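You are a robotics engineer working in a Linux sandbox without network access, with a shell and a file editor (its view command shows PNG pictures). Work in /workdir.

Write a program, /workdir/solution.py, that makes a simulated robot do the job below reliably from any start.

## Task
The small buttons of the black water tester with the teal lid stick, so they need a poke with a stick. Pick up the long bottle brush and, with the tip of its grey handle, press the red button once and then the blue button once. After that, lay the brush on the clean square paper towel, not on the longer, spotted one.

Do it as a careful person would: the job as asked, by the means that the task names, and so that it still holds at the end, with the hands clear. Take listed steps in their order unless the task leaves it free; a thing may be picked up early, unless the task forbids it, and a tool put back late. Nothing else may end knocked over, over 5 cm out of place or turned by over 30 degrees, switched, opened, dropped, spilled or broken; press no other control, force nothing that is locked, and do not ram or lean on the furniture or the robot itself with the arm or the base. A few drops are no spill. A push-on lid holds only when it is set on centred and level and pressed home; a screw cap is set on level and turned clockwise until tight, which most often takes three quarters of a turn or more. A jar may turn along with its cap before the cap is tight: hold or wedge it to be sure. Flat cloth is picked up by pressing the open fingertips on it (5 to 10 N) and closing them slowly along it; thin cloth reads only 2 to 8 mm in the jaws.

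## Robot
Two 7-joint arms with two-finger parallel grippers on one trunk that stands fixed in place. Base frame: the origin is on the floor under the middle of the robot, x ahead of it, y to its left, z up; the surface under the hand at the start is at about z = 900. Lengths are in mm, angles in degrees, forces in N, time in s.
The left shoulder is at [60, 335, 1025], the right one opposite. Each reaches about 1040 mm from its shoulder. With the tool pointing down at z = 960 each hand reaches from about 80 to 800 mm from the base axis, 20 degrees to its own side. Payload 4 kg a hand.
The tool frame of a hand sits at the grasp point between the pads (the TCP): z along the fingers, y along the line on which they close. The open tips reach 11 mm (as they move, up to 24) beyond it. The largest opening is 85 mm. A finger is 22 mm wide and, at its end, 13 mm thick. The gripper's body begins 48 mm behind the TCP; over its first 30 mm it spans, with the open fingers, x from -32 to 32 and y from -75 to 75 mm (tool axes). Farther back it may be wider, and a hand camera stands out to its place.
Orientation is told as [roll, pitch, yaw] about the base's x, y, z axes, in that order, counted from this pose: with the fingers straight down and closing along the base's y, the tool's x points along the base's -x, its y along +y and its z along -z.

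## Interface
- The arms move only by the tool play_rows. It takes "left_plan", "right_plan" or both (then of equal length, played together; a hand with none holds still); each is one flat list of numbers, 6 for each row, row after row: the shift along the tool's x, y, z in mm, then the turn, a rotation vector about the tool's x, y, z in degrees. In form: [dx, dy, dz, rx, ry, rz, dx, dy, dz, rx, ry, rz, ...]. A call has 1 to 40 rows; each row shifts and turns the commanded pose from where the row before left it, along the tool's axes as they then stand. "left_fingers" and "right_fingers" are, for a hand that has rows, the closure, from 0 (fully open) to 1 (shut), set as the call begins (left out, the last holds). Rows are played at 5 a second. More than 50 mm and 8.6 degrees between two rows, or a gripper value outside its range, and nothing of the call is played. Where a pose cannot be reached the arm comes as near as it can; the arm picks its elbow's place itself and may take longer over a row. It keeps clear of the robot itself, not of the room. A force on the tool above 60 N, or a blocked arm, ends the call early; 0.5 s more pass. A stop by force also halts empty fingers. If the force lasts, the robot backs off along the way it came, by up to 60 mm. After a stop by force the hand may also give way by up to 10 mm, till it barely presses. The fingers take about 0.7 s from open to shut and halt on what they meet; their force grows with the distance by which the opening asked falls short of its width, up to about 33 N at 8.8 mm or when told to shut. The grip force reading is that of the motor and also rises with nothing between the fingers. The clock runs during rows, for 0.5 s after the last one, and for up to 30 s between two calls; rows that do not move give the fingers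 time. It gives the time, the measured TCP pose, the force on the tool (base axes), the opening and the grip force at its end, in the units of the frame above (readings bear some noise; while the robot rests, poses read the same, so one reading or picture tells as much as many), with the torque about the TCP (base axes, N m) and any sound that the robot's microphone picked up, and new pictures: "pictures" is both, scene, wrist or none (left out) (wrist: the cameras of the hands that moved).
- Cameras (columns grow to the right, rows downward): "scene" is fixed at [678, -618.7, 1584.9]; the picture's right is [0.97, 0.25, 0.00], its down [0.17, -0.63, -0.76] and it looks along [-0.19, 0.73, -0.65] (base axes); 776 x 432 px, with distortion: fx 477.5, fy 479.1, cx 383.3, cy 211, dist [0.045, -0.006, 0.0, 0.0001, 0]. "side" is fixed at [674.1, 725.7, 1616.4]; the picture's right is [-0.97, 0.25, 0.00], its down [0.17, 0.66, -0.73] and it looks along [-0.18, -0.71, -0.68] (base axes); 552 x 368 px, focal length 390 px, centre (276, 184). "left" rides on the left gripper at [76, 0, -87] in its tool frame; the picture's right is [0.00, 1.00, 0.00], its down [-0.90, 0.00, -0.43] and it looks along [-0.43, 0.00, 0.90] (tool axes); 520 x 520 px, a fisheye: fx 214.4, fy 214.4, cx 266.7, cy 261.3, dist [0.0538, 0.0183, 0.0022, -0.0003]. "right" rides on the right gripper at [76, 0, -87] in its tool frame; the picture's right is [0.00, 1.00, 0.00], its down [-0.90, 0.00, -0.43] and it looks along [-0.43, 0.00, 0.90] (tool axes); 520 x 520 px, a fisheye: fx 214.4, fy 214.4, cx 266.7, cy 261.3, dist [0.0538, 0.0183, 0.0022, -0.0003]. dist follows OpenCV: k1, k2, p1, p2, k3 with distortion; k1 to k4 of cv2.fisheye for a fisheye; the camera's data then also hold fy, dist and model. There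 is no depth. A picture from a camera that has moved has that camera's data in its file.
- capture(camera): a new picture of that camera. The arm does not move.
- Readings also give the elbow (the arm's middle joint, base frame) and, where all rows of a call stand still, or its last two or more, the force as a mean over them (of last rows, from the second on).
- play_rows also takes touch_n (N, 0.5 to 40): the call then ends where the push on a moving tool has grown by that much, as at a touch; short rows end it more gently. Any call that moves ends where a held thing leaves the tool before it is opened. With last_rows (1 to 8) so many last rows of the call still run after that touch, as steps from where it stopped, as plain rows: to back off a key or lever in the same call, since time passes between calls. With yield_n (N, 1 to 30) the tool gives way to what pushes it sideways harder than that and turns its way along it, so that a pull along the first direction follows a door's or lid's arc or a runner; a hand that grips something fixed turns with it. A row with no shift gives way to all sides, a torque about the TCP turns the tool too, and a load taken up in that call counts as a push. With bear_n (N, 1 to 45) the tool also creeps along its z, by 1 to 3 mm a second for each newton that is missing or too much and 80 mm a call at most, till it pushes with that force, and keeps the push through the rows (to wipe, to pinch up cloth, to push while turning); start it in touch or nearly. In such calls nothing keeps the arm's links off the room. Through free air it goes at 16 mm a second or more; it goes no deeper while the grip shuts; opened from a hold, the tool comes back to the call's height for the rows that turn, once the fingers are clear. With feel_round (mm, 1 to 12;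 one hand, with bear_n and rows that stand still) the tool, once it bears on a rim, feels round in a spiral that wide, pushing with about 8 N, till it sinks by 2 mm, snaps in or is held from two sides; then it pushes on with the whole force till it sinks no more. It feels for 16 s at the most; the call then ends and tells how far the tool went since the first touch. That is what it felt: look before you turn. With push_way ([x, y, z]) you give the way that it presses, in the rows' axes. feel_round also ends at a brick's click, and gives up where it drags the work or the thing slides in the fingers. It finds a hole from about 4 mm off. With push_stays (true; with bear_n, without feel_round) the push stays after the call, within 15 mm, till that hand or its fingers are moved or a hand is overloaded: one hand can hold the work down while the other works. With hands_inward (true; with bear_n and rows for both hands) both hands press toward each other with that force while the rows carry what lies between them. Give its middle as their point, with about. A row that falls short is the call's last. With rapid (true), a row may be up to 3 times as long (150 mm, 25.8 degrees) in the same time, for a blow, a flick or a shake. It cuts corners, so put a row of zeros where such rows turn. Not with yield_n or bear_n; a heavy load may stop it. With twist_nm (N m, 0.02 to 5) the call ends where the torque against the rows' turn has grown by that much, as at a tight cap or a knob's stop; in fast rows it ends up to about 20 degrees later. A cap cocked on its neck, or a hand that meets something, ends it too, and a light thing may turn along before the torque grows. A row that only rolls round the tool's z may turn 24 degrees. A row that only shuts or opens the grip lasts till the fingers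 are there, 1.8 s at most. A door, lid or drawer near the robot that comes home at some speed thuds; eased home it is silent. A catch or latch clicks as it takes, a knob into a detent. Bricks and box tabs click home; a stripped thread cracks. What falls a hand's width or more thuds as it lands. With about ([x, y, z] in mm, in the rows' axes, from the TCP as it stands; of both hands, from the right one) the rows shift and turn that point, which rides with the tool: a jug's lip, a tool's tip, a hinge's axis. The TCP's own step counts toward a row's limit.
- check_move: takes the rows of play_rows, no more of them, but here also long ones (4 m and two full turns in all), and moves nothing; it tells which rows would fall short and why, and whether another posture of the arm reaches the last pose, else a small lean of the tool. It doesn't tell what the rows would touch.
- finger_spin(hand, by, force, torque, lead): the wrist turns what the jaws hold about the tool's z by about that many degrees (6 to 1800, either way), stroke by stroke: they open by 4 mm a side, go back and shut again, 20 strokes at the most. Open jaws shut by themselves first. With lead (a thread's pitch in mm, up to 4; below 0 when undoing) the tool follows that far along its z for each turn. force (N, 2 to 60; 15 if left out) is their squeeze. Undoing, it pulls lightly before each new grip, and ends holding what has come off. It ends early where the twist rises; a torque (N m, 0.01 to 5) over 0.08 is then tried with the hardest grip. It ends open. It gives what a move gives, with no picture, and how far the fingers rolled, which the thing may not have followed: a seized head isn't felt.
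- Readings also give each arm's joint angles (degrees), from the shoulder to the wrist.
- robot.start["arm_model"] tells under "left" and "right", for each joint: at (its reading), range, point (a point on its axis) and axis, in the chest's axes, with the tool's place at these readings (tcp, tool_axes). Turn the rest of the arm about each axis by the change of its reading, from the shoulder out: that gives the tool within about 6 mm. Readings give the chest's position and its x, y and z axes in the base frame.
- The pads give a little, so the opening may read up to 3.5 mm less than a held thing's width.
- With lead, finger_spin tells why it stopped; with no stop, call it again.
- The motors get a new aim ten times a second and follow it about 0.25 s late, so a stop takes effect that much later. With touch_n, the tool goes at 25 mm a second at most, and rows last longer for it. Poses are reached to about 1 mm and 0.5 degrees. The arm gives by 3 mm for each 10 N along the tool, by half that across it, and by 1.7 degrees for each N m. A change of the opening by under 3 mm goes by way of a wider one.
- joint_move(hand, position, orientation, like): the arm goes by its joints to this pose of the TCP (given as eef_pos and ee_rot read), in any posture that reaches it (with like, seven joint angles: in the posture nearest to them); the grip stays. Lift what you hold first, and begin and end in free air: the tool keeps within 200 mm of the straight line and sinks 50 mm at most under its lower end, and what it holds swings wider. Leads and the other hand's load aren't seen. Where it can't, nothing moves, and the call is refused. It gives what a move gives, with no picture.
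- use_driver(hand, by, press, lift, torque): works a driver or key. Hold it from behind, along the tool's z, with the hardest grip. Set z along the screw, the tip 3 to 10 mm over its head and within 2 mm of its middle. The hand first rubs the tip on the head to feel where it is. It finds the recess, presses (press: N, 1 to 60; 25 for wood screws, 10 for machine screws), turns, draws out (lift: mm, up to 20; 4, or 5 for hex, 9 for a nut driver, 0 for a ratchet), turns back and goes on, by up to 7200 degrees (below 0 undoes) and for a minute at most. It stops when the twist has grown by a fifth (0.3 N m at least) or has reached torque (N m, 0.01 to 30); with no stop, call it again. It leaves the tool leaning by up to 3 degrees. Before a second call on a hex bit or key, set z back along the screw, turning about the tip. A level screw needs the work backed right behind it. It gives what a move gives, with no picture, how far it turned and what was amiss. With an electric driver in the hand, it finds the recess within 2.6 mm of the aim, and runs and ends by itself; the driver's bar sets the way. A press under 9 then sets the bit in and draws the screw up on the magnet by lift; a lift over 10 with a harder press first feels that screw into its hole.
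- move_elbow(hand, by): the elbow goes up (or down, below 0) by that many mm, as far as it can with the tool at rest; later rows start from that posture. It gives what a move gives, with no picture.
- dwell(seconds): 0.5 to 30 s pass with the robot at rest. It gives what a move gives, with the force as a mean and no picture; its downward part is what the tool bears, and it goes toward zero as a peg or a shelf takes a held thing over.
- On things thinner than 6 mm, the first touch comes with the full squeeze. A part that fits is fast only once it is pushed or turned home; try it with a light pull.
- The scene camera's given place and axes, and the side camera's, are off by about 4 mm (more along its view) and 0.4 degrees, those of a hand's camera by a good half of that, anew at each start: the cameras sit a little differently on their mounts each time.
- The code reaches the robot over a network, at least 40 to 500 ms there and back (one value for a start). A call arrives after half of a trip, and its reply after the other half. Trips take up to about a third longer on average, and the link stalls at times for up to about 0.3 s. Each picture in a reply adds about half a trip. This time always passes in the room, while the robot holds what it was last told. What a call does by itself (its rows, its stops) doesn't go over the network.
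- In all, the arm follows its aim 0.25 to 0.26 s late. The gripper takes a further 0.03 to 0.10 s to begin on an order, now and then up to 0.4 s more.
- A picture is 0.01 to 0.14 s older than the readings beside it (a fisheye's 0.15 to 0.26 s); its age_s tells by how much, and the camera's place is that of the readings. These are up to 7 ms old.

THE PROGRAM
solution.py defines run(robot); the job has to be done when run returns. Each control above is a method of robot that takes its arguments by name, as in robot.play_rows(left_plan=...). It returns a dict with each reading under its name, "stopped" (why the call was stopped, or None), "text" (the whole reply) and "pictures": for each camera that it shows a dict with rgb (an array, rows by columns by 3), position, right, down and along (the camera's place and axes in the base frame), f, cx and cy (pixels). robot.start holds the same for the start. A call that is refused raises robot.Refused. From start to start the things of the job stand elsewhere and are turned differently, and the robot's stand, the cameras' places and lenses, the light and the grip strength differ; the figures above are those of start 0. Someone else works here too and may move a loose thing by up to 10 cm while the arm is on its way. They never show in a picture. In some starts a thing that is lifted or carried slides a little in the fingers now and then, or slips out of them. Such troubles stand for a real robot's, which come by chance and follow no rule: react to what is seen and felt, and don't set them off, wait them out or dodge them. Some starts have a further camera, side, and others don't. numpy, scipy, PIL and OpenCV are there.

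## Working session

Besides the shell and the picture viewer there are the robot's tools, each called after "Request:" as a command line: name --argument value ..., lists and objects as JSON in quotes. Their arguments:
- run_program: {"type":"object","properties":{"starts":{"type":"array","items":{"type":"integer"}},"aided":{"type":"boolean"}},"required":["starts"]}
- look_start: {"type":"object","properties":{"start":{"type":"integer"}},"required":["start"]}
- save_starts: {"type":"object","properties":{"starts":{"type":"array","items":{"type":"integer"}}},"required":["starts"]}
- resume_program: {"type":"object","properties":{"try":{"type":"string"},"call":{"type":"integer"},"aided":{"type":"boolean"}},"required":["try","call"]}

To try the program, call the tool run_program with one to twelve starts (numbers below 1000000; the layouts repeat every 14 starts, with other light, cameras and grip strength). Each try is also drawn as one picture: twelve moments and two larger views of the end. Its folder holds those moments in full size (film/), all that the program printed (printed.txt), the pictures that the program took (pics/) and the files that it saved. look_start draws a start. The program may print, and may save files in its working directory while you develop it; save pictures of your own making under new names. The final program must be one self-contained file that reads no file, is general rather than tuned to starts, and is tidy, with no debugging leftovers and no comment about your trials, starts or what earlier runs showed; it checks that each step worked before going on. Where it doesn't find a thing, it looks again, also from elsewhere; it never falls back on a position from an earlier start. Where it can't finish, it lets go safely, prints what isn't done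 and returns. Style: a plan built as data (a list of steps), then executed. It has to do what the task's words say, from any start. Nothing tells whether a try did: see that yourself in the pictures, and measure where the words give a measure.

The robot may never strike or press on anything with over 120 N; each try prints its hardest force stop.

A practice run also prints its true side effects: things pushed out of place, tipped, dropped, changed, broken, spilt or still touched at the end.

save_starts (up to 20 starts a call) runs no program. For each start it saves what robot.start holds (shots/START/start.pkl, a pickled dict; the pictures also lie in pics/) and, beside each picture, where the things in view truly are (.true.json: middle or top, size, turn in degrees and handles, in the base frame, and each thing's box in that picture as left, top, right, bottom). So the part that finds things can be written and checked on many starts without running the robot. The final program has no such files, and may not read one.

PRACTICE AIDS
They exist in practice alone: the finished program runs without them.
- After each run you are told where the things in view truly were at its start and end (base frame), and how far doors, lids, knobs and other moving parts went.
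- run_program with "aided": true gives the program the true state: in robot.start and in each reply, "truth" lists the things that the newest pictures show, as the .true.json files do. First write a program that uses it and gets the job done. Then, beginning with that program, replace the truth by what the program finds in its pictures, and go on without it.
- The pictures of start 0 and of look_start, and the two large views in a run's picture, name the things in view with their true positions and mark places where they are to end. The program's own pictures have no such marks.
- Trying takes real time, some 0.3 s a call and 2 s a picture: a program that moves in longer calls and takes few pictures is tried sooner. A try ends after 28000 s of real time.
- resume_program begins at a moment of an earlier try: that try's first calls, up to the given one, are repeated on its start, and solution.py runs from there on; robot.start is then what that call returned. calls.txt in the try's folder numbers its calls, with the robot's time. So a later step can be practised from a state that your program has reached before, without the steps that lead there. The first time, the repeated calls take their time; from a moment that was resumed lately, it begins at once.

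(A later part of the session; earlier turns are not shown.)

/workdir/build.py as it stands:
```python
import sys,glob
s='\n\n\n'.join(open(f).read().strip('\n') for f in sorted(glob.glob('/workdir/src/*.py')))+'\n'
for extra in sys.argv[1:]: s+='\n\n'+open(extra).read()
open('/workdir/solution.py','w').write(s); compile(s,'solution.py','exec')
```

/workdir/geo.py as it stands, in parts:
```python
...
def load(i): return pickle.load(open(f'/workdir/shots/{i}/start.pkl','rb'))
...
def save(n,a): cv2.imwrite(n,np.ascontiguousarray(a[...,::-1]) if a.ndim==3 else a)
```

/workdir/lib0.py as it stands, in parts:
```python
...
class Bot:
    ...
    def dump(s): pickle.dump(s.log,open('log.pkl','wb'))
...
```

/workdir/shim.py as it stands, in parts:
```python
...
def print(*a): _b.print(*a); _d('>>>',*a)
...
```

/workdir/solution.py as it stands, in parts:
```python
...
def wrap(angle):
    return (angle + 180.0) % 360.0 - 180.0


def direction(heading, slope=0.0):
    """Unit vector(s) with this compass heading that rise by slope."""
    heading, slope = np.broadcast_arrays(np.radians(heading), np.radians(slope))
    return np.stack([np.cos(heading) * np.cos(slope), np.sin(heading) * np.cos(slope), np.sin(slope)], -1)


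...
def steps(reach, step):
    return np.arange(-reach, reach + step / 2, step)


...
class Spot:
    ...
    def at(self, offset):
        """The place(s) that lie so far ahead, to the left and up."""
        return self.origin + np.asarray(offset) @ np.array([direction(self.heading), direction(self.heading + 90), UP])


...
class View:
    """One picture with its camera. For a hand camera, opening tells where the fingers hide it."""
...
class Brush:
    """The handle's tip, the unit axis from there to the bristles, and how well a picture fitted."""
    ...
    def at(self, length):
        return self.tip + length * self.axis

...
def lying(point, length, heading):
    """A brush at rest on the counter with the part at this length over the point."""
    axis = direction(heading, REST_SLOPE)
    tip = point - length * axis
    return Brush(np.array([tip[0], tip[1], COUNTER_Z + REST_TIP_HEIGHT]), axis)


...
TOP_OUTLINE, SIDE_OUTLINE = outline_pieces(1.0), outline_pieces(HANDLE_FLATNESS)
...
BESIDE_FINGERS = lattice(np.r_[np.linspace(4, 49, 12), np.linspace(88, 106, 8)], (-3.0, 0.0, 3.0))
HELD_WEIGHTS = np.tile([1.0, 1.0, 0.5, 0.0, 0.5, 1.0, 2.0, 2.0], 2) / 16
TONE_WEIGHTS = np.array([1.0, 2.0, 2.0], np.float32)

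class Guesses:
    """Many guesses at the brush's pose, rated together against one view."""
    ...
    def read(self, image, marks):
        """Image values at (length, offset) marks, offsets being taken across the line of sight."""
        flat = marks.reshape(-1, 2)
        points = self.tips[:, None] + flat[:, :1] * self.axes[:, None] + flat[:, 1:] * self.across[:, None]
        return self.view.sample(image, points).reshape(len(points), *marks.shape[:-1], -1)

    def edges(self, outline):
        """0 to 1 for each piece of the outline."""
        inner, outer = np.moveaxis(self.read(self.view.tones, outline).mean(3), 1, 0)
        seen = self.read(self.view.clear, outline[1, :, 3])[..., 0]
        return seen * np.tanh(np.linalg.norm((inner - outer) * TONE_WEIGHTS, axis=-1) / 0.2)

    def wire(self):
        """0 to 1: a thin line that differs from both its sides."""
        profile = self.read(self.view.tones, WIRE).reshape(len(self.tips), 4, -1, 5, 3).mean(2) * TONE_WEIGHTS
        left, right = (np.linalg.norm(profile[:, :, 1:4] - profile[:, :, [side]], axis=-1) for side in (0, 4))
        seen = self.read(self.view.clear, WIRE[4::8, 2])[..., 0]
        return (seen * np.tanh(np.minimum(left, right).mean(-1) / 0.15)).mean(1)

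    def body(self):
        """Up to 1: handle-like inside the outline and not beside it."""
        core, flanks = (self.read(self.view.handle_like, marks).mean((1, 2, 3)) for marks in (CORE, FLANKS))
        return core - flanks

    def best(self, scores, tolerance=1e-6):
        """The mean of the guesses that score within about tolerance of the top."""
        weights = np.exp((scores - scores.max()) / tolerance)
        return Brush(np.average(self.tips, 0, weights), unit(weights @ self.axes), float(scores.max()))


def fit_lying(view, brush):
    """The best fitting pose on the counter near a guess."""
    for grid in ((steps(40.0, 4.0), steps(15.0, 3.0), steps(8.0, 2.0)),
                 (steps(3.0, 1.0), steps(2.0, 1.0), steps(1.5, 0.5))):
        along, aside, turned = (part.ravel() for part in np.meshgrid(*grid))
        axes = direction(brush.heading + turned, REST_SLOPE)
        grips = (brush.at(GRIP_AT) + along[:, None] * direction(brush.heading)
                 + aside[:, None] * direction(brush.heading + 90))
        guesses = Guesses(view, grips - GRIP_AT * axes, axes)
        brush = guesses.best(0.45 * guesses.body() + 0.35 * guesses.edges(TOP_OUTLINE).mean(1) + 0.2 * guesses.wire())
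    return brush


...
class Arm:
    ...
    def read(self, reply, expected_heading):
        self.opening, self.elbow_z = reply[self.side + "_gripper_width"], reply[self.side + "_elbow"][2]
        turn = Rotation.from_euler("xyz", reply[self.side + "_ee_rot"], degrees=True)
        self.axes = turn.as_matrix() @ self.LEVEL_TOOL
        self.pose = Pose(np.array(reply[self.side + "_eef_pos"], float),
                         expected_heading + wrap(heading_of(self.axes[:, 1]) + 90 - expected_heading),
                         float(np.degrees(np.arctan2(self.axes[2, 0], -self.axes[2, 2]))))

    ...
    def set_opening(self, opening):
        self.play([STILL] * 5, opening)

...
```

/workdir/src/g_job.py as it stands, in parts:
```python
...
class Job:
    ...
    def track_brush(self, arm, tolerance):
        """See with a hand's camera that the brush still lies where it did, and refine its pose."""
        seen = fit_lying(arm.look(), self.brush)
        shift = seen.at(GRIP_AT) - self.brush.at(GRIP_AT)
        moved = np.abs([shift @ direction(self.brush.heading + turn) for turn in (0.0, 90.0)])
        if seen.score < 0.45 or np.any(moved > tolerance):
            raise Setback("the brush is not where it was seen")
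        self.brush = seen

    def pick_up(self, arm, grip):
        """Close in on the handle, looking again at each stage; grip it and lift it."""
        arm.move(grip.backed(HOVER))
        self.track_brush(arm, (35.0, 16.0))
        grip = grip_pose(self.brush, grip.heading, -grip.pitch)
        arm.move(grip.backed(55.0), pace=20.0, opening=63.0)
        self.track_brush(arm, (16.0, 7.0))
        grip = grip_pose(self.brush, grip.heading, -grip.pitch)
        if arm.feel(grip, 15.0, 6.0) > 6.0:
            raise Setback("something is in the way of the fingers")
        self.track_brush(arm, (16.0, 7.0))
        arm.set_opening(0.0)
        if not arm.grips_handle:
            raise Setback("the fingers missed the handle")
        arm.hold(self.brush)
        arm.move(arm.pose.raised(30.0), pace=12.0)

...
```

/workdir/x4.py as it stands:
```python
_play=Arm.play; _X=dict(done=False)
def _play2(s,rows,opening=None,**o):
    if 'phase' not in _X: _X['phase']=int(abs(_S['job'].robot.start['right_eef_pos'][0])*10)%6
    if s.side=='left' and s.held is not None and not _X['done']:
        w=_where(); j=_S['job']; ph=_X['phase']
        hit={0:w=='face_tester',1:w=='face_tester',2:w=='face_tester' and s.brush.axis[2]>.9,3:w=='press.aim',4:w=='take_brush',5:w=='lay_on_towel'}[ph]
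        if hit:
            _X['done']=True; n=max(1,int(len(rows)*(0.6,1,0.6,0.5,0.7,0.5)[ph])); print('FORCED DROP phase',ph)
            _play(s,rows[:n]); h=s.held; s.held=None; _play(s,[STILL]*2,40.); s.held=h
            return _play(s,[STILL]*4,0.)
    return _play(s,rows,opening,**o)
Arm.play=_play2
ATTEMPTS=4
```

```bash
cd /workdir && cat > u2.py <<'EOF'
import pickle,numpy as np,cv2
import solution as S
cv2.setNumThreads(1)
D=pickle.load(open('pick.pkl','rb')); rng=np.random.default_rng(0); F=[]
al,asd,tu=(p.ravel() for p in np.meshgrid(S.steps(40.,2.),S.steps(15.,1.5),S.steps(8.,2.)))
for o in D:
    v=S.View(o['pic'],o['op'],o['mo']); t=S.Brush(o['tip'],o['axis'])
    b=S.lying(t.at(S.GRIP_AT),S.GRIP_AT,t.heading)
    axes=S.direction(b.heading+tu,S.REST_SLOPE)
    grips=b.at(S.GRIP_AT)+al[:,None]*S.direction(b.heading)+asd[:,None]*S.direction(b.heading+90)
    g=S.Guesses(v,grips-S.GRIP_AT*axes,axes)
    core=g.read(v.handle_like,S.CORE).mean((2,3)); fl=g.read(v.handle_like,S.FLANKS).mean((2,3))
    F.append(dict(run=o['run'],i=o['i'],stage=o['stage'],tilt=o['tilt'],core=core.astype('f2'),fl=fl.astype('f2'),ed=g.edges(S.TOP_OUTLINE).astype('f2'),wire=g.wire().astype('f2')))
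pickle.dump((al,asd,tu,F),open('pickf.pkl','wb'))
EOF
time python u2.py
cat > u3.py <<'EOF'
import pickle,numpy as np
al,asd,tu,F=pickle.load(open('pickf.pkl','rb'))
for f in F:
    f['body']=f['core'].astype('f4').mean(1)-f['fl'].astype('f4').mean(1); f['ed']=f['ed'].astype('f4'); f['wire']=f['wire'].astype('f4')
def ev(name,wb,we,ww,W,prior=0,show=False):
    W=np.tile(W,2)/np.sum(W)/2; out=f'{name:34s}'
    for st in range(3):
        E=[];R=[]
        for f in F:
            if f['stage']!=st or f['tilt']>8: continue
            s=wb*f['body']+we*f['ed']@W+ww*f['wire']; k=np.argmax(s-prior*np.abs(al)); E.append((al[k],asd[k],tu[k],s[k])); R.append(f)
        E=np.array(E); a=np.abs(E)
        out+=f' | al {E[:,0].mean():.1f} sd{E[:,0].std():.1f} mx{a[:,0].max():.0f} as sd{E[:,1].std():.1f} mx{a[:,1].max():.0f} tu mx{a[:,2].max():.0f} smin {E[:,3].min():.2f}'
        if show:
            for e,f in zip(E,R):
                if abs(e[0])>7 or abs(e[1])>6.5 or e[3]<.55: print('   ',st,f['run'],f['i'],e.round(2))
    print(out)
if __name__=='__main__':
    ev('now',.45,.35,.2,[1]*8,show=True)
    for t,s in((1,2),(1,3),(2,2),(2,3),(2,4),(3,3),(1,5),(3,5)):
        for wb,we in((.45,.35),(.3,.5),(.2,.6)):
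            ev(f'tip{t} sh{s} b{wb}',wb,we,.2,[1]*6+[t,s])
EOF
python u3.py
```

```text
Still running in the background as job /tmp/bash_jobs.1000/5b7184efd1d0 (pid 9106).
```

```bash
cat /tmp/bash_jobs.1000/5b7184efd1d0/stdout /tmp/bash_jobs.1000/5b7184efd1d0/stderr
```

```text
    1 033_start121 9 [-18.     0.    -8.     0.55]
    2 026_start22 10 [16.   -1.5   0.    0.57]
    2 028_start100 10 [-8.    1.5  -2.    0.72]
    2 029_start117 10 [-4.    0.    0.    0.53]
    2 030_start120 10 [ 6.   -1.5   0.    0.55]
    2 035_start128 10 [-10.     0.    -2.     0.82]
    2 037_start148 10 [16.   -1.5   0.    0.51]
    2 037_start148 17 [20.   -1.5  -4.    0.55]
    2 037_start148 24 [20.   -1.5  -4.    0.51]
    2 037_start148 31 [18.   0.  -2.   0.5]
now                                | al 0.3 sd2.0 mx6 as sd1.1 mx4 tu mx2 smin 0.75 | al -0.6 sd3.4 mx18 as sd1.1 mx4 tu mx8 smin 0.55 | al -0.1 sd5.8 mx20 as sd0.9 mx2 tu mx4 smin 0.50
tip1 sh2 b0.45                     | al 0.2 sd2.1 mx4 as sd1.1 mx4 tu mx2 smin 0.76 | al -0.4 sd3.2 mx18 as sd1.1 mx4 tu mx8 smin 0.55 | al 0.7 sd5.7 mx20 as sd1.0 mx2 tu mx4 smin 0.49
tip1 sh2 b0.3                      | al -0.3 sd2.2 mx4 as sd1.0 mx3 tu mx2 smin 0.71 | al -0.4 sd3.3 mx18 as sd0.8 mx3 tu mx8 smin 0.51 | al 0.7 sd5.5 mx18 as sd0.9 mx2 tu mx4 smin 0.57
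tip1 sh2 b0.2                      | al -0.3 sd2.3 mx4 as sd0.9 mx3 tu mx2 smin 0.69 | al -0.0 sd3.3 mx16 as sd1.0 mx6 tu mx4 smin 0.51 | al -0.6 sd3.8 mx10 as sd0.9 mx2 tu mx2 smin 0.60
tip1 sh3 b0.45                     | al 0.0 sd2.1 mx4 as sd1.1 mx4 tu mx2 smin 0.76 | al -0.2 sd3.2 mx18 as sd1.1 mx3 tu mx8 smin 0.55 | al 1.0 sd5.7 mx20 as sd1.0 mx2 tu mx4 smin 0.49
tip1 sh3 b0.3                      | al -0.2 sd2.2 mx4 as sd1.0 mx3 tu mx2 smin 0.72 | al -0.3 sd3.3 mx18 as sd0.9 mx3 tu mx8 smin 0.51 | al 1.0 sd5.3 mx18 as sd0.9 mx2 tu mx4 smin 0.58
tip1 sh3 b0.2                      | al -0.3 sd2.3 mx4 as sd1.0 mx3 tu mx2 smin 0.70 | al 0.0 sd3.2 mx16 as sd0.9 mx4 tu mx4 smin 0.52 | al -0.5 sd3.6 mx8 as sd0.8 mx2 tu mx2 smin 0.61
tip2 sh2 b0.45                     | al 0.0 sd2.0 mx4 as sd1.2 mx4 tu mx2 smin 0.75 | al -0.8 sd3.3 mx18 as sd1.1 mx4 tu mx8 smin 0.57 | al -0.8 sd5.9 mx20 as sd1.0 mx3 tu mx4 smin 0.48
tip2 sh2 b0.3                      | al -0.2 sd2.2 mx4 as sd1.0 mx3 tu mx2 smin 0.70 | al -0.9 sd3.3 mx18 as sd0.9 mx4 tu mx8 smin 0.54 | al -1.5 sd5.1 mx18 as sd0.9 mx2 tu mx4 smin 0.57
tip2 sh2 b0.2                      | al -0.4 sd2.3 mx4 as sd0.9 mx3 tu mx2 smin 0.67 | al -1.0 sd3.7 mx22 as sd1.1 mx8 tu mx4 smin 0.52 | al -2.3 sd3.6 mx10 as sd0.9 mx2 tu mx2 smin 0.59
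tip2 sh3 b0.45                     | al -0.1 sd2.0 mx4 as sd1.2 mx4 tu mx2 smin 0.75 | al -0.5 sd3.2 mx18 as sd1.2 mx4 tu mx8 smin 0.57 | al -0.2 sd5.6 mx20 as sd1.1 mx3 tu mx4 smin 0.49
tip2 sh3 b0.3                      | al -0.3 sd2.2 mx4 as sd1.0 mx3 tu mx2 smin 0.71 | al -0.6 sd3.3 mx18 as sd0.9 mx3 tu mx8 smin 0.53 | al -0.2 sd5.3 mx18 as sd0.9 mx2 tu mx4 smin 0.58
tip2 sh3 b0.2                      | al -0.3 sd2.2 mx4 as sd1.0 mx3 tu mx2 smin 0.68 | al -0.2 sd3.3 mx16 as sd1.0 mx4 tu mx4 smin 0.52 | al -1.2 sd3.9 mx10 as sd0.9 mx2 tu mx2 smin 0.61
tip2 sh4 b0.45                     | al -0.1 sd2.1 mx4 as sd1.2 mx4 tu mx2 smin 0.76 | al -0.5 sd3.2 mx18 as sd1.2 mx4 tu mx8 smin 0.57 | al 0.7 sd5.5 mx20 as sd1.1 mx3 tu mx4 smin 0.49
tip2 sh4 b0.3                      | al -0.3 sd2.2 mx4 as sd1.1 mx3 tu mx2 smin 0.71 | al -0.4 sd3.3 mx18 as sd0.9 mx3 tu mx8 smin 0.53 | al 0.5 sd5.1 mx18 as sd1.0 mx2 tu mx4 smin 0.58
tip2 sh4 b0.2                      | al -0.4 sd2.3 mx4 as sd1.0 mx3 tu mx2 smin 0.68 | al -0.1 sd3.3 mx16 as sd1.0 mx4 tu mx4 smin 0.53 | al -0.6 sd3.7 mx8 as sd0.9 mx2 tu mx2 smin 0.62
tip3 sh3 b0.45                     | al -0.2 sd2.1 mx4 as sd1.2 mx4 tu mx2 smin 0.75 | al -1.0 sd3.1 mx18 as sd1.2 mx4 tu mx8 smin 0.59 | al -1.5 sd5.9 mx20 as sd1.2 mx3 tu mx4 smin 0.48
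tip3 sh3 b0.3                      | al -0.3 sd2.1 mx4 as sd1.0 mx3 tu mx2 smin 0.70 | al -1.0 sd3.2 mx18 as sd1.0 mx4 tu mx8 smin 0.56 | al -2.5 sd4.0 mx16 as sd1.0 mx2 tu mx4 smin 0.58
tip3 sh3 b0.2                      | al -0.4 sd2.3 mx4 as sd0.9 mx3 tu mx2 smin 0.67 | al -1.0 sd3.4 mx18 as sd0.8 mx3 tu mx8 smin 0.54 | al -2.7 sd3.6 mx10 as sd1.0 mx2 tu mx4 smin 0.60
tip1 sh5 b0.45                     | al -0.1 sd2.2 mx4 as sd1.1 mx4 tu mx2 smin 0.77 | al -0.3 sd3.1 mx18 as sd1.2 mx3 tu mx8 smin 0.55 | al 1.3 sd5.6 mx20 as sd1.1 mx3 tu mx6 smin 0.50
tip1 sh5 b0.3                      | al -0.3 sd2.3 mx4 as sd1.0 mx3 tu mx2 smin 0.73 | al 0.1 sd3.1 mx16 as sd1.0 mx4 tu mx4 smin 0.51 | al 0.8 sd5.0 mx18 as sd1.0 mx2 tu mx4 smin 0.59
tip1 sh5 b0.2                      | al -0.3 sd2.3 mx4 as sd1.0 mx3 tu mx2 smin 0.71 | al 0.1 sd3.2 mx16 as sd1.0 mx4 tu mx4 smin 0.55 | al -0.2 sd3.5 mx6 as sd0.9 mx2 tu mx2 smin 0.63
tip3 sh5 b0.45                     | al -0.2 sd2.1 mx4 as sd1.2 mx4 tu mx2 smin 0.75 | al -0.5 sd3.2 mx18 as sd1.3 mx4 tu mx8 smin 0.58 | al 0.0 sd5.6 mx20 as sd1.3 mx3 tu mx4 smin 0.49
tip3 sh5 b0.3                      | al -0.3 sd2.2 mx4 as sd1.1 mx3 tu mx2 smin 0.71 | al -0.6 sd3.3 mx18 as sd1.0 mx3 tu mx8 smin 0.55 | al -0.0 sd4.9 mx18 as sd1.0 mx2 tu mx4 smin 0.59
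tip3 sh5 b0.2                      | al -0.3 sd2.2 mx4 as sd1.0 mx3 tu mx2 smin 0.68 | al -0.2 sd3.3 mx16 as sd1.0 mx4 tu mx4 smin 0.54 | al -0.9 sd3.8 mx8 as sd1.0 mx2 tu mx4 smin 0.62

real	12m37.615s
user	3m45.244s
sys	8m12.348s
```

```bash
cd /workdir && python - <<'EOF'
import re
p='src/c_brush.py'; s=open(p).read()
s=s.replace('''HELD_WEIGHTS = np.tile([1.0, 1.0, 0.5, 0.0, 0.5, 1.0, 2.0, 2.0], 2) / 16
''','''
# How much each piece of the outline counts: six along the side, then the tip, then the wire's end.
LYING_WEIGHTS = np.tile([1.0, 1.0, 1.0, 1.0, 1.0, 1.0, 1.5, 4.5], 2) / 24
HELD_WEIGHTS = np.tile([1.0, 1.0, 0.5, 0.0, 0.5, 1.0, 2.0, 2.0], 2) / 16
''')
s=s.replace('''        brush = guesses.best(0.45 * guesses.body() + 0.35 * guesses.edges(TOP_OUTLINE).mean(1) + 0.2 * guesses.wire())
''','''        outline = guesses.edges(TOP_OUTLINE) @ LYING_WEIGHTS
        brush = guesses.best(0.6 * outline + 0.2 * guesses.body() + 0.2 * guesses.wire())
''')
open(p,'w').write(s)
EOF
cp solution.py sol_old.py; python build.py
cat > u4.py <<'EOF'
import pickle,numpy as np,cv2,sys
import solution as S, sol_old as O
cv2.setNumThreads(1)
D=pickle.load(open('pick.pkl','rb')); rng=np.random.default_rng(0); R=[]
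for o in D:
    t=S.Brush(o['tip'],o['axis']); v=S.View(o['pic'],o['op'],o['mo'])
    k=(12,5,3)[o['stage']]; a=rng.normal(0,k); b=rng.normal(0,k/2); h=t.heading+rng.normal(0,k/5)
    g=S.lying(t.at(S.GRIP_AT)+a*S.direction(h)+b*S.direction(h+90),S.GRIP_AT,h)
    n=S.lying(t.at(S.GRIP_AT)+rng.uniform(-50,50)*S.direction(h)+rng.choice([-1,1])*rng.uniform(35,90)*S.direction(h+90),S.GRIP_AT,h+rng.normal(0,10))
    row=[o['stage'],o['tilt']]
    for M in (O,S):
        r=M.fit_lying(v,g); e=r.at(68)-t.at(68); q=M.fit_lying(v,n)
        row+=[e@S.direction(t.heading),e@S.direction(t.heading+90),S.wrap(r.heading-t.heading),r.score,q.score]
    R.append(row)
R=np.array(R); np.save('u4.npy',R)
for name,c in(('old',2),('new',7)):
    for st in range(3):
        E=R[(R[:,0]==st)&(R[:,1]<8)][:,c:c+5]
        print(name,st,'along',np.percentile(E[:,0],[0,2,50,98,100]).round(1),'aside',np.percentile(E[:,1],[0,100]).round(1),'pos',np.percentile(E[:,3],[0,2,10,50]).round(2),'neg',np.percentile(E[:,4],[50,90,98,100]).round(2))
for o,r in zip(D,R):
    if abs(r[7])>8 or abs(r[8])>5 or r[10]<.6: print(o['run'],o['i'],r.round(2))
EOF
export MALLOC_MMAP_THRESHOLD_=1000000000 MALLOC_TRIM_THRESHOLD_=2000000000 OMP_NUM_THREADS=1 OPENBLAS_NUM_THREADS=1; time python u4.py
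```

```text
old 0 along [-4.  -2.   0.5  4.4  4.6] aside [-1.4  2.4] pos [0.76 0.76 0.8  0.84] neg [0.19 0.27 0.35 0.4 ]
old 1 along [-17.9  -5.1  -0.9   4.7   5.5] aside [-3.2  4.5] pos [0.56 0.65 0.76 0.84] neg [0.19 0.26 0.38 0.57]
old 2 along [-9.2 -7.  -2.1 17.1 19. ] aside [-2.7  2.1] pos [0.51 0.53 0.65 0.79] neg [0.17 0.25 0.31 0.4 ]
new 0 along [-5.3 -4.  -1.   4.5  8.4] aside [-1.2  2.6] pos [0.7  0.75 0.77 0.84] neg [0.32 0.4  0.44 0.54]
new 1 along [-5.1 -4.6 -1.   5.  16. ] aside [-6.1  4.6] pos [0.53 0.67 0.76 0.83] neg [0.32 0.4  0.52 0.66]
new 2 along [-9.2 -6.5 -1.5  5.8 15. ] aside [-2.8  2.1] pos [0.63 0.67 0.72 0.79] neg [0.29 0.37 0.41 0.45]
028_start103 23 [ 0.   14.   -9.26 -3.   -1.61  0.79  0.17 -9.26 -3.   -1.61  0.77  0.29]
028_start103 24 [ 1.000e+00  1.400e+01 -5.530e+00  4.000e-02 -9.500e-01  7.700e-01
  1.800e-01 -1.453e+01 -1.000e-02 -9.500e-01  7.800e-01  2.900e-01]
028_start103 25 [ 2.   14.   -6.52  1.95  0.29  0.71  0.14 -9.53  0.96 -0.21  0.77  0.26]
029_start115 8 [ 0.    0.    2.28 -1.   -1.12  0.82  0.17  8.42 -0.16  1.38  0.77  0.3 ]
030_start120 10 [ 2.    0.   -0.98 -0.89  0.64  0.55  0.26 15.03 -1.72  0.64  0.63  0.32]
033_start121 9 [  1.     0.   -17.89   0.81  -8.92   0.56   0.06  15.98  -6.13   0.08
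   0.53   0.12]
035_start128 10 [ 2.    0.   -9.16 -0.48 -1.33  0.84  0.19 -9.16 -0.48 -1.33  0.79  0.23]
real	4m35.241s
user	4m15.656s
sys	0m7.087s
```

```bash
cd /workdir && cat > u5.py <<'EOF'
from u3 import *
W=np.tile([1]*6+[1.5,4.5],2)/24; rng=np.random.default_rng(0)
for f in F: f['s']=.2*f['body']+.6*f['ed']@W+.2*f['wire']
for prior in(0,.001,.002,.003,.005):
    out=f'{prior}'
    for st in range(3):
        E=[]
        for f in F:
            if f['stage']!=st or f['tilt']>8 or (f['run'],f['i'])==('033_start121',9): continue
            for rep in range(6):
                c=rng.normal(0,(12,3,3)[st]); k=np.argmax(f['s']-prior*np.abs(al-c)); E.append(al[k])
        out+=f' | sd {np.std(E):.1f} {np.percentile(E,[0,1,99,100])}'
    print(out)
for f in F:
    if f['stage']==2 and f['run'] in('030_start120','037_start148','026_start22'):
        print(f['run'],[round(float(f['s'][al==a].max()),2) for a in range(-12,26,2)])
EOF
export MALLOC_MMAP_THRESHOLD_=1000000000 MALLOC_TRIM_THRESHOLD_=2000000000 OMP_NUM_THREADS=1 OPENBLAS_NUM_THREADS=1; python u5.py
```

```text
0 | sd 2.3 [-4. -4.  4.  4.] | sd 2.8 [-6.  -5.1  5.1  6. ] | sd 3.6 [-8. -8.  6.  6.]
0.001 | sd 2.3 [-4. -4.  4.  4.] | sd 2.7 [-6.  -4.   5.1  6. ] | sd 3.5 [-8. -8.  6.  6.]
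0.002 | sd 2.3 [-4. -4.  4.  4.] | sd 2.6 [-4. -4.  4.  6.] | sd 3.4 [-6. -6.  6.  6.]
0.003 | sd 2.4 [-4. -4.  4.  4.] | sd 2.5 [-4. -4.  4.  6.] | sd 3.4 [-6. -6.  6.  6.]
0.005 | sd 2.5 [-4. -4.  4. 16.] | sd 2.5 [-6. -4.  4.  6.] | sd 3.3 [-6. -6.  6.  6.]
026_start22 [0.47, 0.56, 0.58, 0.64, 0.66, 0.61, 0.59, 0.54, 0.59, 0.55, 0.58, 0.54, 0.55, 0.54, 0.65, 0.59, 0.59, 0.52, 0.57]
030_start120 [0.45, 0.5, 0.53, 0.58, 0.61, 0.62, 0.55, 0.54, 0.57, 0.56, 0.51, 0.55, 0.55, 0.54, 0.6, 0.57, 0.52, 0.51, 0.56]
037_start148 [0.48, 0.53, 0.55, 0.65, 0.66, 0.64, 0.55, 0.58, 0.61, 0.58, 0.59, 0.56, 0.51, 0.52, 0.65, 0.56, 0.59, 0.56, 0.57]
037_start148 [0.48, 0.5, 0.56, 0.66, 0.66, 0.64, 0.59, 0.58, 0.63, 0.57, 0.53, 0.54, 0.6, 0.57, 0.57, 0.65, 0.61, 0.54, 0.6]
037_start148 [0.49, 0.5, 0.57, 0.66, 0.65, 0.62, 0.55, 0.54, 0.61, 0.54, 0.55, 0.52, 0.59, 0.54, 0.56, 0.63, 0.62, 0.5, 0.57]
037_start148 [0.44, 0.48, 0.54, 0.64, 0.66, 0.62, 0.55, 0.55, 0.58, 0.53, 0.51, 0.55, 0.58, 0.55, 0.55, 0.63, 0.61, 0.51, 0.55]
```

```bash
cd /workdir && python - <<'EOF'
p='src/c_brush.py'; s=open(p).read()
s=s.replace('''    """The best fitting pose on the counter near a guess."""''','''    """The best fitting pose on the counter near a guess; of two that fit alike, the nearer one."""''')
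s=s.replace('''0.2 * guesses.body() + 0.2 * guesses.wire())''','''0.2 * guesses.body() + 0.2 * guesses.wire() - np.abs(along) / 500)''')
open(p,'w').write(s)
p='src/g_job.py'; s=open(p).read()
s=s.replace('seen.score < 0.45 or','seen.score < 0.5 or')
s=s.replace('''        self.track_brush(arm, (16.0, 7.0))
        arm.set_opening(0.0)''','''        self.track_brush(arm, (24.0, 7.0))
        arm.set_opening(0.0)''')
open(p,'w').write(s)
EOF
python build.py; awk 'length>120' solution.py; export MALLOC_MMAP_THRESHOLD_=1000000000 MALLOC_TRIM_THRESHOLD_=2000000000 OMP_NUM_THREADS=1 OPENBLAS_NUM_THREADS=1; sed -i 's/for M in (O,S):/for M in (S,):/; s/    R.append(row)/    R.append(row+row[2:])/' u4.py; python u4.py | tail -n +4; python build.py shim.py x4.py
```

```text
new 0 along [-4.5 -4.1 -1.   4.3  4.6] aside [-1.2  2.6] pos [0.7  0.75 0.77 0.84] neg [0.3  0.37 0.42 0.54]
new 1 along [-5.1 -4.8 -1.   5.  17. ] aside [-6.1  4.4] pos [0.52 0.66 0.76 0.83] neg [0.29 0.4  0.52 0.63]
new 2 along [-6.8 -5.3 -1.4  5.1  5.7] aside [-2.8  2.3] pos [0.64 0.67 0.71 0.79] neg [0.28 0.35 0.39 0.45]
028_start103 23 [ 0.   14.   -9.26 -3.   -1.61  0.77  0.27 -9.26 -3.   -1.61  0.77  0.27]
028_start103 24 [ 1.000e+00  1.400e+01 -1.453e+01 -1.000e-02 -9.500e-01  7.800e-01
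  2.600e-01 -1.453e+01 -1.000e-02 -9.500e-01  7.800e-01  2.600e-01]
028_start103 25 [ 2.   14.   -9.53  0.96 -0.21  0.77  0.23 -9.53  0.96 -0.21  0.77  0.23]
033_start121 9 [ 1.    0.   16.98 -6.13  1.08  0.52  0.06 16.98 -6.13  1.08  0.52  0.06]
```

Request:
run_program --starts '[148,149,150,151,152,153,154,155,156,157]' --aided true

```text
start 148: the program ran to its end; ended at 186 s after 83 calls; force stops 0; side effects: none; picture: runs/038_start148/film.png
truly, at the start (base frame, mm): bottle brush middle [570.0, 185.0, 932.0], turned 11.0 degrees; power button middle [880.0, 105.0, 966.0], slid to -0.0 (shut 0.0, open 3.0); zero button middle [880.0, 148.0, 966.0], slid to -0.0 (shut 0.0, open 3.0); spare paper towel middle [550.0, 400.0, 900.0]
truly, at the end (base frame, mm): bottle brush middle [559.0, 403.0, 932.0], turned -51.0 degrees; power button middle [880.0, 105.0, 966.0], slid to -0.0 (shut 0.0, open 3.0); zero button middle [880.0, 148.0, 966.0], slid to -0.0 (shut 0.0, open 3.0); spare paper towel middle [550.0, 400.0, 900.0]
truly, parts that move: power button slides from 0 (shut) to 3 (open) mm: -0 at the start, -0 to 3 on the way, -0 at the end; zero button slides from 0 (shut) to 3 (open) mm: -0 at the start, -0 to 3 on the way, -0 at the end; read button slides from 0 (shut) to 3 (open) mm: -0 at the start, -0 to -0 on the way, -0 at the end; photometer lid turns from 0 (shut) to 88 (open) degrees: -0 at the start, -0 to -0 on the way, -0 at the end; top right test bench drawer slides from 0 (shut) to 655 (open) mm: 0 at the start, 0 to 0 on the way, 0 at the end; right test bench cupboard door turns from 0 (shut) to 94 (open) degrees: 0 at the start, 0 to 0 on the way, 0 at the end; left test bench cupboard door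 turns from 0 (shut) to 94 (open) degrees: 0 at the start, 0 to 0 on the way, 0 at the end
FORCED DROP phase 5
Setback: the brush slipped out of the fingers.
Done: both buttons are pressed and the brush lies on the clean towel.

start 149: the program ran to its end; ended at 190 s after 99 calls; force stops 0; side effects: none; picture: runs/038_start149/film.png
truly, at the start (base frame, mm): bottle brush middle [469.0, -58.0, 932.0], turned 102.0 degrees; power button middle [780.0, 105.0, 966.0], slid to -0.0 (shut 0.0, open 3.0); zero button middle [780.0, 148.0, 966.0], slid to -0.0 (shut 0.0, open 3.0); spare paper towel middle [450.0, 400.0, 900.0]; pool thermometer middle [637.0, -100.0, 907.0], turned -70.0 degrees; chlorine tablet middle [589.0, -230.0, 911.0], turned -90.0 degrees; chlorine tablet middle [617.0, -202.0, 911.0], turned -90.0 degrees; tablet tub middle [617.0, -230.0, 930.0], turned -90.0 degrees; chlorine tablet middle [617.0, -258.0, 911.0], turned -90.0 degrees; chlorine tablet middle [645.0, -230.0, 911.0], turned -90.0 degrees; spare sample bottle cap middle [757.0, -220.0, 1023.0], turned -84.0 degrees
truly, at the end (base frame, mm): bottle brush middle [449.0, 394.0, 920.0], turned -43.0 degrees; power button middle [780.0, 105.0, 966.0], slid to -0.0 (shut 0.0, open 3.0); zero button middle [780.0, 148.0, 966.0], slid to -0.0 (shut 0.0, open 3.0); spare paper towel middle [453.0, 399.0, 900.0]; chlorine tablet middle [589.0, -230.0, 911.0], turned -90.0 degrees; tablet tub middle [617.0, -230.0, 930.0], turned -90.0 degrees; chlorine tablet middle [617.0, -202.0, 911.0], turned -90.0 degrees; chlorine tablet middle [617.0, -258.0, 911.0], turned -90.0 degrees; chlorine tablet middle [645.0, -230.0, 911.0], turned -90.0 degrees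; pool thermometer middle [637.0, -100.0, 907.0], turned -70.0 degrees; spare sample bottle cap middle [757.0, -220.0, 1023.0], turned -84.0 degrees; spare sample bottle middle [757.0, -220.0, 964.0], turned -84.0 degrees
truly, parts that move: power button slides from 0 (shut) to 3 (open) mm: -0 at the start, -0 to 3 on the way, -0 at the end; zero button slides from 0 (shut) to 3 (open) mm: -0 at the start, -0 to 3 on the way, -0 at the end; read button slides from 0 (shut) to 3 (open) mm: -0 at the start, -0 to -0 on the way, -0 at the end; photometer lid turns from 0 (shut) to 88 (open) degrees: -0 at the start, -0 to -0 on the way, -0 at the end; left test bench cupboard door turns from 0 (shut) to 94 (open) degrees: 0 at the start, 0 to 0 on the way, 0 at the end
Setback: the brush is not where it was seen.
FORCED DROP phase 0
Setback: the brush slipped out of the fingers.
Done: both buttons are pressed and the brush lies on the clean towel.

start 150: the program ran to its end; ended at 242 s after 116 calls; force stops 0; side effects: none; picture: runs/038_start150/film.png
truly, at the start (base frame, mm): bottle brush middle [410.0, 12.0, 932.0], turned -84.0 degrees; power button middle [780.0, 55.0, 966.0], slid to -0.0 (shut 0.0, open 3.0); zero button middle [780.0, 98.0, 966.0], slid to -0.0 (shut 0.0, open 3.0); spare paper towel middle [450.0, 350.0, 900.0]; chlorine comparator middle [628.0, 454.0, 947.0], turned -96.0 degrees; yellow dropper cap middle [740.0, 340.0, 971.0], turned -85.0 degrees; dpd dye dropper middle [740.0, 340.0, 940.0], turned -85.0 degrees; yellow dropper cap middle [740.0, 410.0, 971.0], turned -82.0 degrees; dpd buffer dropper middle [740.0, 410.0, 940.0], turned -82.0 degrees
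truly, at the end (base frame, mm): bottle brush middle [456.0, 356.0, 932.0], turned -50.0 degrees; power button middle [780.0, 55.0, 966.0], slid to -0.0 (shut 0.0, open 3.0); zero button middle [780.0, 98.0, 966.0], slid to -0.0 (shut 0.0, open 3.0); spare paper towel middle [450.0, 349.0, 900.0]; chlorine comparator middle [628.0, 454.0, 947.0], turned -96.0 degrees; tablet tub middle [723.0, -280.0, 930.0], turned -90.0 degrees; chlorine tablet middle [723.0, -252.0, 911.0], turned -90.0 degrees; yellow dropper cap middle [740.0, 340.0, 971.0], turned -85.0 degrees
truly, parts that move: power button slides from 0 (shut) to 3 (open) mm: -0 at the start, -0 to 3 on the way, -0 at the end; zero button slides from 0 (shut) to 3 (open) mm: -0 at the start, -0 to 3 on the way, -0 at the end; read button slides from 0 (shut) to 3 (open) mm: -0 at the start, -0 to -0 on the way, -0 at the end; top right test bench drawer slides from 0 (shut) to 655 (open) mm: 0 at the start, 0 to 0 on the way, 0 at the end; right test bench cupboard door turns from 0 (shut) to 94 (open) degrees: 0 at the start, 0 to 0 on the way, 0 at the end; photometer lid turns from 0 (shut) to 88 (open) degrees: -0 at the start, -0 to -0 on the way, -0 at the end; left test bench cupboard door turns from 0 (shut) to 94 (open) degrees: 0 at the start, 0 to 0 on the way, 0 at the end
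FORCED DROP phase 1
Setback: the brush slipped out of the fingers.
Done: both buttons are pressed and the brush lies on the clean towel.
There were more clicks than buttons: one may have been pressed twice.

start 151: the program ran to its end; ended at 334 s after 157 calls; force stops 0; side effects: none; picture: runs/038_start151/film.png
truly, at the start (base frame, mm): bottle brush middle [518.0, -93.0, 932.0], turned -162.0 degrees; power button middle [830.0, 55.0, 966.0], slid to -0.0 (shut 0.0, open 3.0); zero button middle [830.0, 98.0, 966.0], slid to -0.0 (shut 0.0, open 3.0); spare paper towel middle [500.0, 350.0, 900.0]
truly, at the end (base frame, mm): bottle brush middle [508.0, 355.0, 923.0], turned -53.0 degrees; power button middle [830.0, 55.0, 966.0], slid to -0.0 (shut 0.0, open 3.0); zero button middle [830.0, 98.0, 966.0], slid to -0.0 (shut 0.0, open 3.0); spare paper towel middle [501.0, 350.0, 900.0]
truly, parts that move: power button slides from 0 (shut) to 3 (open) mm: -0 at the start, -0 to 3 on the way, -0 at the end; zero button slides from 0 (shut) to 3 (open) mm: -0 at the start, -0 to 3 on the way, -0 at the end; read button slides from 0 (shut) to 3 (open) mm: -0 at the start, -0 to -0 on the way, -0 at the end; photometer lid turns from 0 (shut) to 88 (open) degrees: -0 at the start, -0 to -0 on the way, -0 at the end; left test bench cupboard door turns from 0 (shut) to 94 (open) degrees: 0 at the start, 0 to 0 on the way, 0 at the end
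Setback: the brush is not where it was seen.
FORCED DROP phase 1
Setback: the brush slipped out of the fingers.
Done: both buttons are pressed and the brush lies on the clean towel.

start 152: the program ran to its end; ended at 167 s after 80 calls; force stops 0; side effects: none; picture: runs/038_start152/film.png
truly, at the start (base frame, mm): bottle brush middle [652.0, 56.0, 932.0], turned -7.0 degrees; power button middle [880.0, 55.0, 966.0], slid to -0.0 (shut 0.0, open 3.0); zero button middle [880.0, 98.0, 966.0], slid to -0.0 (shut 0.0, open 3.0); spare paper towel middle [550.0, 350.0, 900.0]; pool thermometer middle [713.0, -150.0, 907.0], turned -70.0 degrees; tablet tub middle [693.0, -280.0, 930.0], turned -90.0 degrees; chlorine tablet middle [693.0, -308.0, 911.0], turned -90.0 degrees; chlorine tablet middle [721.0, -280.0, 911.0], turned -90.0 degrees; spare sample bottle cap middle [833.0, -270.0, 1023.0], turned -84.0 degrees
truly, at the end (base frame, mm): bottle brush middle [552.0, 348.0, 914.0], turned -49.0 degrees; power button middle [880.0, 55.0, 966.0], slid to -0.0 (shut 0.0, open 3.0); zero button middle [880.0, 98.0, 966.0], slid to -0.0 (shut 0.0, open 3.0); spare paper towel middle [550.0, 350.0, 900.0]; tablet tub middle [693.0, -280.0, 930.0], turned -90.0 degrees; chlorine tablet middle [693.0, -252.0, 911.0], turned -90.0 degrees; chlorine tablet middle [693.0, -308.0, 911.0], turned -90.0 degrees; pool thermometer middle [713.0, -150.0, 907.0], turned -70.0 degrees; chlorine tablet middle [721.0, -280.0, 911.0], turned -90.0 degrees
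truly, parts that move: power button slides from 0 (shut) to 3 (open) mm: -0 at the start, -0 to 3 on the way, -0 at the end; zero button slides from 0 (shut) to 3 (open) mm: -0 at the start, -0 to 3 on the way, -0 at the end; read button slides from 0 (shut) to 3 (open) mm: -0 at the start, -0 to -0 on the way, -0 at the end; photometer lid turns from 0 (shut) to 88 (open) degrees: -0 at the start, -0 to -0 on the way, -0 at the end; top right test bench drawer slides from 0 (shut) to 655 (open) mm: 0 at the start, 0 to 0 on the way, 0 at the end; left test bench cupboard door turns from 0 (shut) to 94 (open) degrees: 0 at the start, 0 to 0 on the way, 0 at the end
FORCED DROP phase 0
Setback: the brush slipped out of the fingers.
Done: both buttons are pressed and the brush lies on the clean towel.

start 153: the program ran to its end; ended at 178 s after 83 calls; force stops 0; side effects: none; picture: runs/038_start153/film.png
truly, at the start (base frame, mm): bottle brush middle [583.0, -4.0, 932.0], turned -168.0 degrees; power button middle [830.0, 105.0, 966.0], slid to -0.0 (shut 0.0, open 3.0); zero button middle [830.0, 148.0, 966.0], slid to -0.0 (shut 0.0, open 3.0); spare paper towel middle [500.0, 400.0, 900.0]; pool thermometer middle [730.0, -138.0, 907.0], turned -70.0 degrees; chlorine tablet middle [682.0, -268.0, 911.0], turned -90.0 degrees; tablet tub middle [710.0, -268.0, 930.0], turned -90.0 degrees
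truly, at the end (base frame, mm): bottle brush middle [500.0, 393.0, 915.0], turned -46.0 degrees; power button middle [830.0, 105.0, 966.0], slid to -0.0 (shut 0.0, open 3.0); zero button middle [830.0, 148.0, 966.0], slid to -0.0 (shut 0.0, open 3.0); spare paper towel middle [501.0, 399.0, 900.0]; chlorine tablet middle [682.0, -268.0, 911.0], turned -90.0 degrees; tablet tub middle [710.0, -268.0, 930.0], turned -90.0 degrees; chlorine tablet middle [710.0, -240.0, 911.0], turned -90.0 degrees; chlorine tablet middle [710.0, -296.0, 911.0], turned -90.0 degrees
truly, parts that move: power button slides from 0 (shut) to 3 (open) mm: -0 at the start, -0 to 3 on the way, -0 at the end; zero button slides from 0 (shut) to 3 (open) mm: -0 at the start, -0 to 3 on the way, -0 at the end; read button slides from 0 (shut) to 3 (open) mm: -0 at the start, -0 to -0 on the way, -0 at the end; photometer lid turns from 0 (shut) to 88 (open) degrees: -0 at the start, -0 to -0 on the way, -0 at the end; left test bench cupboard door turns from 0 (shut) to 94 (open) degrees: 0 at the start, 0 to 0 on the way, 0 at the end
FORCED DROP phase 5
Setback: the brush slipped out of the fingers.
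Done: both buttons are pressed and the brush lies on the clean towel.

start 154: the program ran to its end; ended at 274 s after 135 calls; force stops 0; side effects: none; picture: runs/038_start154/film.png
truly, at the start (base frame, mm): bottle brush middle [493.0, -115.0, 932.0], turned 119.0 degrees; power button middle [830.0, 105.0, 966.0], slid to -0.0 (shut 0.0, open 3.0); zero button middle [830.0, 148.0, 966.0], slid to -0.0 (shut 0.0, open 3.0); spare paper towel middle [500.0, 400.0, 900.0]; chlorine comparator middle [678.0, 504.0, 947.0], turned -96.0 degrees
truly, at the end (base frame, mm): bottle brush middle [493.0, 393.0, 925.0], turned -44.0 degrees; power button middle [830.0, 105.0, 966.0], slid to -0.0 (shut 0.0, open 3.0); zero button middle [830.0, 148.0, 966.0], slid to -0.0 (shut 0.0, open 3.0); spare paper towel middle [500.0, 400.0, 900.0]; chlorine tablet middle [682.0, -286.0, 911.0], turned -90.0 degrees; tablet tub middle [710.0, -286.0, 930.0], turned -90.0 degrees; chlorine tablet middle [710.0, -258.0, 911.0], turned -90.0 degrees; chlorine tablet middle [710.0, -314.0, 911.0], turned -90.0 degrees; pool thermometer middle [728.0, -159.0, 907.0], turned -70.0 degrees
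truly, parts that move: power button slides from 0 (shut) to 3 (open) mm: -0 at the start, -0 to 3 on the way, -0 at the end; zero button slides from 0 (shut) to 3 (open) mm: -0 at the start, -0 to 3 on the way, -0 at the end; read button slides from 0 (shut) to 3 (open) mm: -0 at the start, -0 to -0 on the way, -0 at the end; photometer lid turns from 0 (shut) to 88 (open) degrees: -0 at the start, -0 to -0 on the way, -0 at the end; left test bench cupboard door turns from 0 (shut) to 94 (open) degrees: 0 at the start, 0 to 0 on the way, 0 at the end
Setback: the brush slipped out of the fingers.
FORCED DROP phase 3
Setback: the brush slipped out of the fingers.
Done: both buttons are pressed and the brush lies on the clean towel.

start 155: the program ran to its end; ended at 202 s after 84 calls; force stops 0; side effects: none; picture: runs/038_start155/film.png
truly, at the start (base frame, mm): bottle brush middle [490.0, 163.0, 932.0], turned 175.0 degrees; power button middle [830.0, 105.0, 966.0], slid to -0.0 (shut 0.0, open 3.0); zero button middle [830.0, 148.0, 966.0], slid to -0.0 (shut 0.0, open 3.0); spare paper towel middle [500.0, 400.0, 900.0]; chlorine tablet middle [745.0, -230.0, 911.0], turned -90.0 degrees; chlorine tablet middle [773.0, -202.0, 911.0], turned -90.0 degrees; pool thermometer middle [793.0, -100.0, 907.0], turned -70.0 degrees; tablet tub middle [773.0, -230.0, 930.0], turned -90.0 degrees; chlorine tablet middle [773.0, -258.0, 911.0], turned -90.0 degrees; chlorine tablet middle [801.0, -230.0, 911.0], turned -90.0 degrees; read button middle [830.0, 55.0, 966.0], slid to -0.0 (shut 0.0, open 3.0); top right test bench drawer middle [701.0, -113.0, 769.0], slid to 0.0 (shut 0.0, open 655.0)
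truly, at the end (base frame, mm): bottle brush middle [506.0, 399.0, 914.0], turned -48.0 degrees; power button middle [830.0, 105.0, 966.0], slid to -0.0 (shut 0.0, open 3.0); zero button middle [830.0, 148.0, 966.0], slid to -0.0 (shut 0.0, open 3.0); spare paper towel middle [500.0, 399.0, 900.0]
truly, parts that move: power button slides from 0 (shut) to 3 (open) mm: -0 at the start, -0 to 3 on the way, -0 at the end; zero button slides from 0 (shut) to 3 (open) mm: -0 at the start, -0 to 3 on the way, -0 at the end; read button slides from 0 (shut) to 3 (open) mm: -0 at the start, -0 to -0 on the way, -0 at the end; top right test bench drawer slides from 0 (shut) to 655 (open) mm: 0 at the start, 0 to 0 on the way, 0 at the end; photometer lid turns from 0 (shut) to 88 (open) degrees: -0 at the start, -0 to -0 on the way, -0 at the end; left test bench cupboard door turns from 0 (shut) to 94 (open) degrees: 0 at the start, 0 to 0 on the way, 0 at the end
FORCED DROP phase 1
Setback: the brush slipped out of the fingers.
Done: both buttons are pressed and the brush lies on the clean towel.

start 156: the program ran to its end; ended at 198 s after 98 calls; force stops 0; side effects: none; picture: runs/038_start156/film.png
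truly, at the start (base frame, mm): bottle brush middle [568.0, -117.0, 932.0], turned 83.0 degrees; power button middle [880.0, 55.0, 966.0], slid to -0.0 (shut 0.0, open 3.0); zero button middle [880.0, 98.0, 966.0], slid to -0.0 (shut 0.0, open 3.0); spare paper towel middle [550.0, 350.0, 900.0]; pool thermometer middle [780.0, -203.0, 907.0], turned -70.0 degrees; chlorine tablet middle [732.0, -333.0, 911.0], turned -90.0 degrees; tablet tub middle [760.0, -333.0, 930.0], turned -90.0 degrees
truly, at the end (base frame, mm): bottle brush middle [608.0, 13.0, 930.0], turned -31.0 degrees; power button middle [880.0, 55.0, 966.0], slid to -0.0 (shut 0.0, open 3.0); zero button middle [880.0, 98.0, 966.0], slid to -0.0 (shut 0.0, open 3.0); spare paper towel middle [550.0, 350.0, 900.0]
truly, parts that move: power button slides from 0 (shut) to 3 (open) mm: -0 at the start, -0 to -0 on the way, -0 at the end; zero button slides from 0 (shut) to 3 (open) mm: -0 at the start, -0 to -0 on the way, -0 at the end; top right test bench drawer slides from 0 (shut) to 655 (open) mm: 0 at the start, 0 to 0 on the way, 0 at the end; read button slides from 0 (shut) to 3 (open) mm: -0 at the start, -0 to -0 on the way, -0 at the end; second right test bench drawer slides from 0 (shut) to 655 (open) mm: 0 at the start, 0 to 0 on the way, 0 at the end; photometer lid turns from 0 (shut) to 88 (open) degrees: -0 at the start, -0 to -0 on the way, -0 at the end; right test bench cupboard door turns from 0 (shut) to 94 (open) degrees: 0 at the start, 0 to 0 on the way, 0 at the end
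Setback: the brush slipped out of the fingers.
Setback: the brush slipped out of the fingers.
FORCED DROP phase 3
Setback: the brush slipped out of the fingers.
Setback: the brush slipped out of the fingers.
Not done: press the red button; press the blue button; lay the brush on the clean towel.

start 157: the program ran to its end; ended at 279 s after 118 calls; force stops 0; side effects: none; picture: runs/038_start157/film.png
truly, at the start (base frame, mm): bottle brush middle [589.0, 140.0, 932.0], turned -159.0 degrees; power button middle [830.0, 55.0, 966.0], slid to -0.0 (shut 0.0, open 3.0); zero button middle [830.0, 98.0, 966.0], slid to -0.0 (shut 0.0, open 3.0); spare paper towel middle [500.0, 350.0, 900.0]
truly, at the end (base frame, mm): bottle brush middle [507.0, 355.0, 932.0], turned -50.0 degrees; power button middle [830.0, 55.0, 966.0], slid to -0.0 (shut 0.0, open 3.0); zero button middle [830.0, 98.0, 966.0], slid to -0.0 (shut 0.0, open 3.0); spare paper towel middle [500.0, 350.0, 900.0]; chlorine tablet middle [710.0, -313.0, 911.0], turned -90.0 degrees; tablet tub middle [710.0, -341.0, 930.0], turned -90.0 degrees; pool thermometer middle [730.0, -211.0, 907.0], turned -70.0 degrees
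truly, parts that move: power button slides from 0 (shut) to 3 (open) mm: -0 at the start, -0 to 3 on the way, -0 at the end; zero button slides from 0 (shut) to 3 (open) mm: -0 at the start, -0 to 3 on the way, -0 at the end; read button slides from 0 (shut) to 3 (open) mm: -0 at the start, -0 to -0 on the way, -0 at the end; photometer lid turns from 0 (shut) to 88 (open) degrees: -0 at the start, -0 to -0 on the way, -0 at the end; left test bench cupboard door turns from 0 (shut) to 94 (open) degrees: 0 at the start, 0 to 0 on the way, 0 at the end
FORCED DROP phase 3
Setback: the brush slipped out of the fingers.
Done: both buttons are pressed and the brush lies on the clean towel.
```

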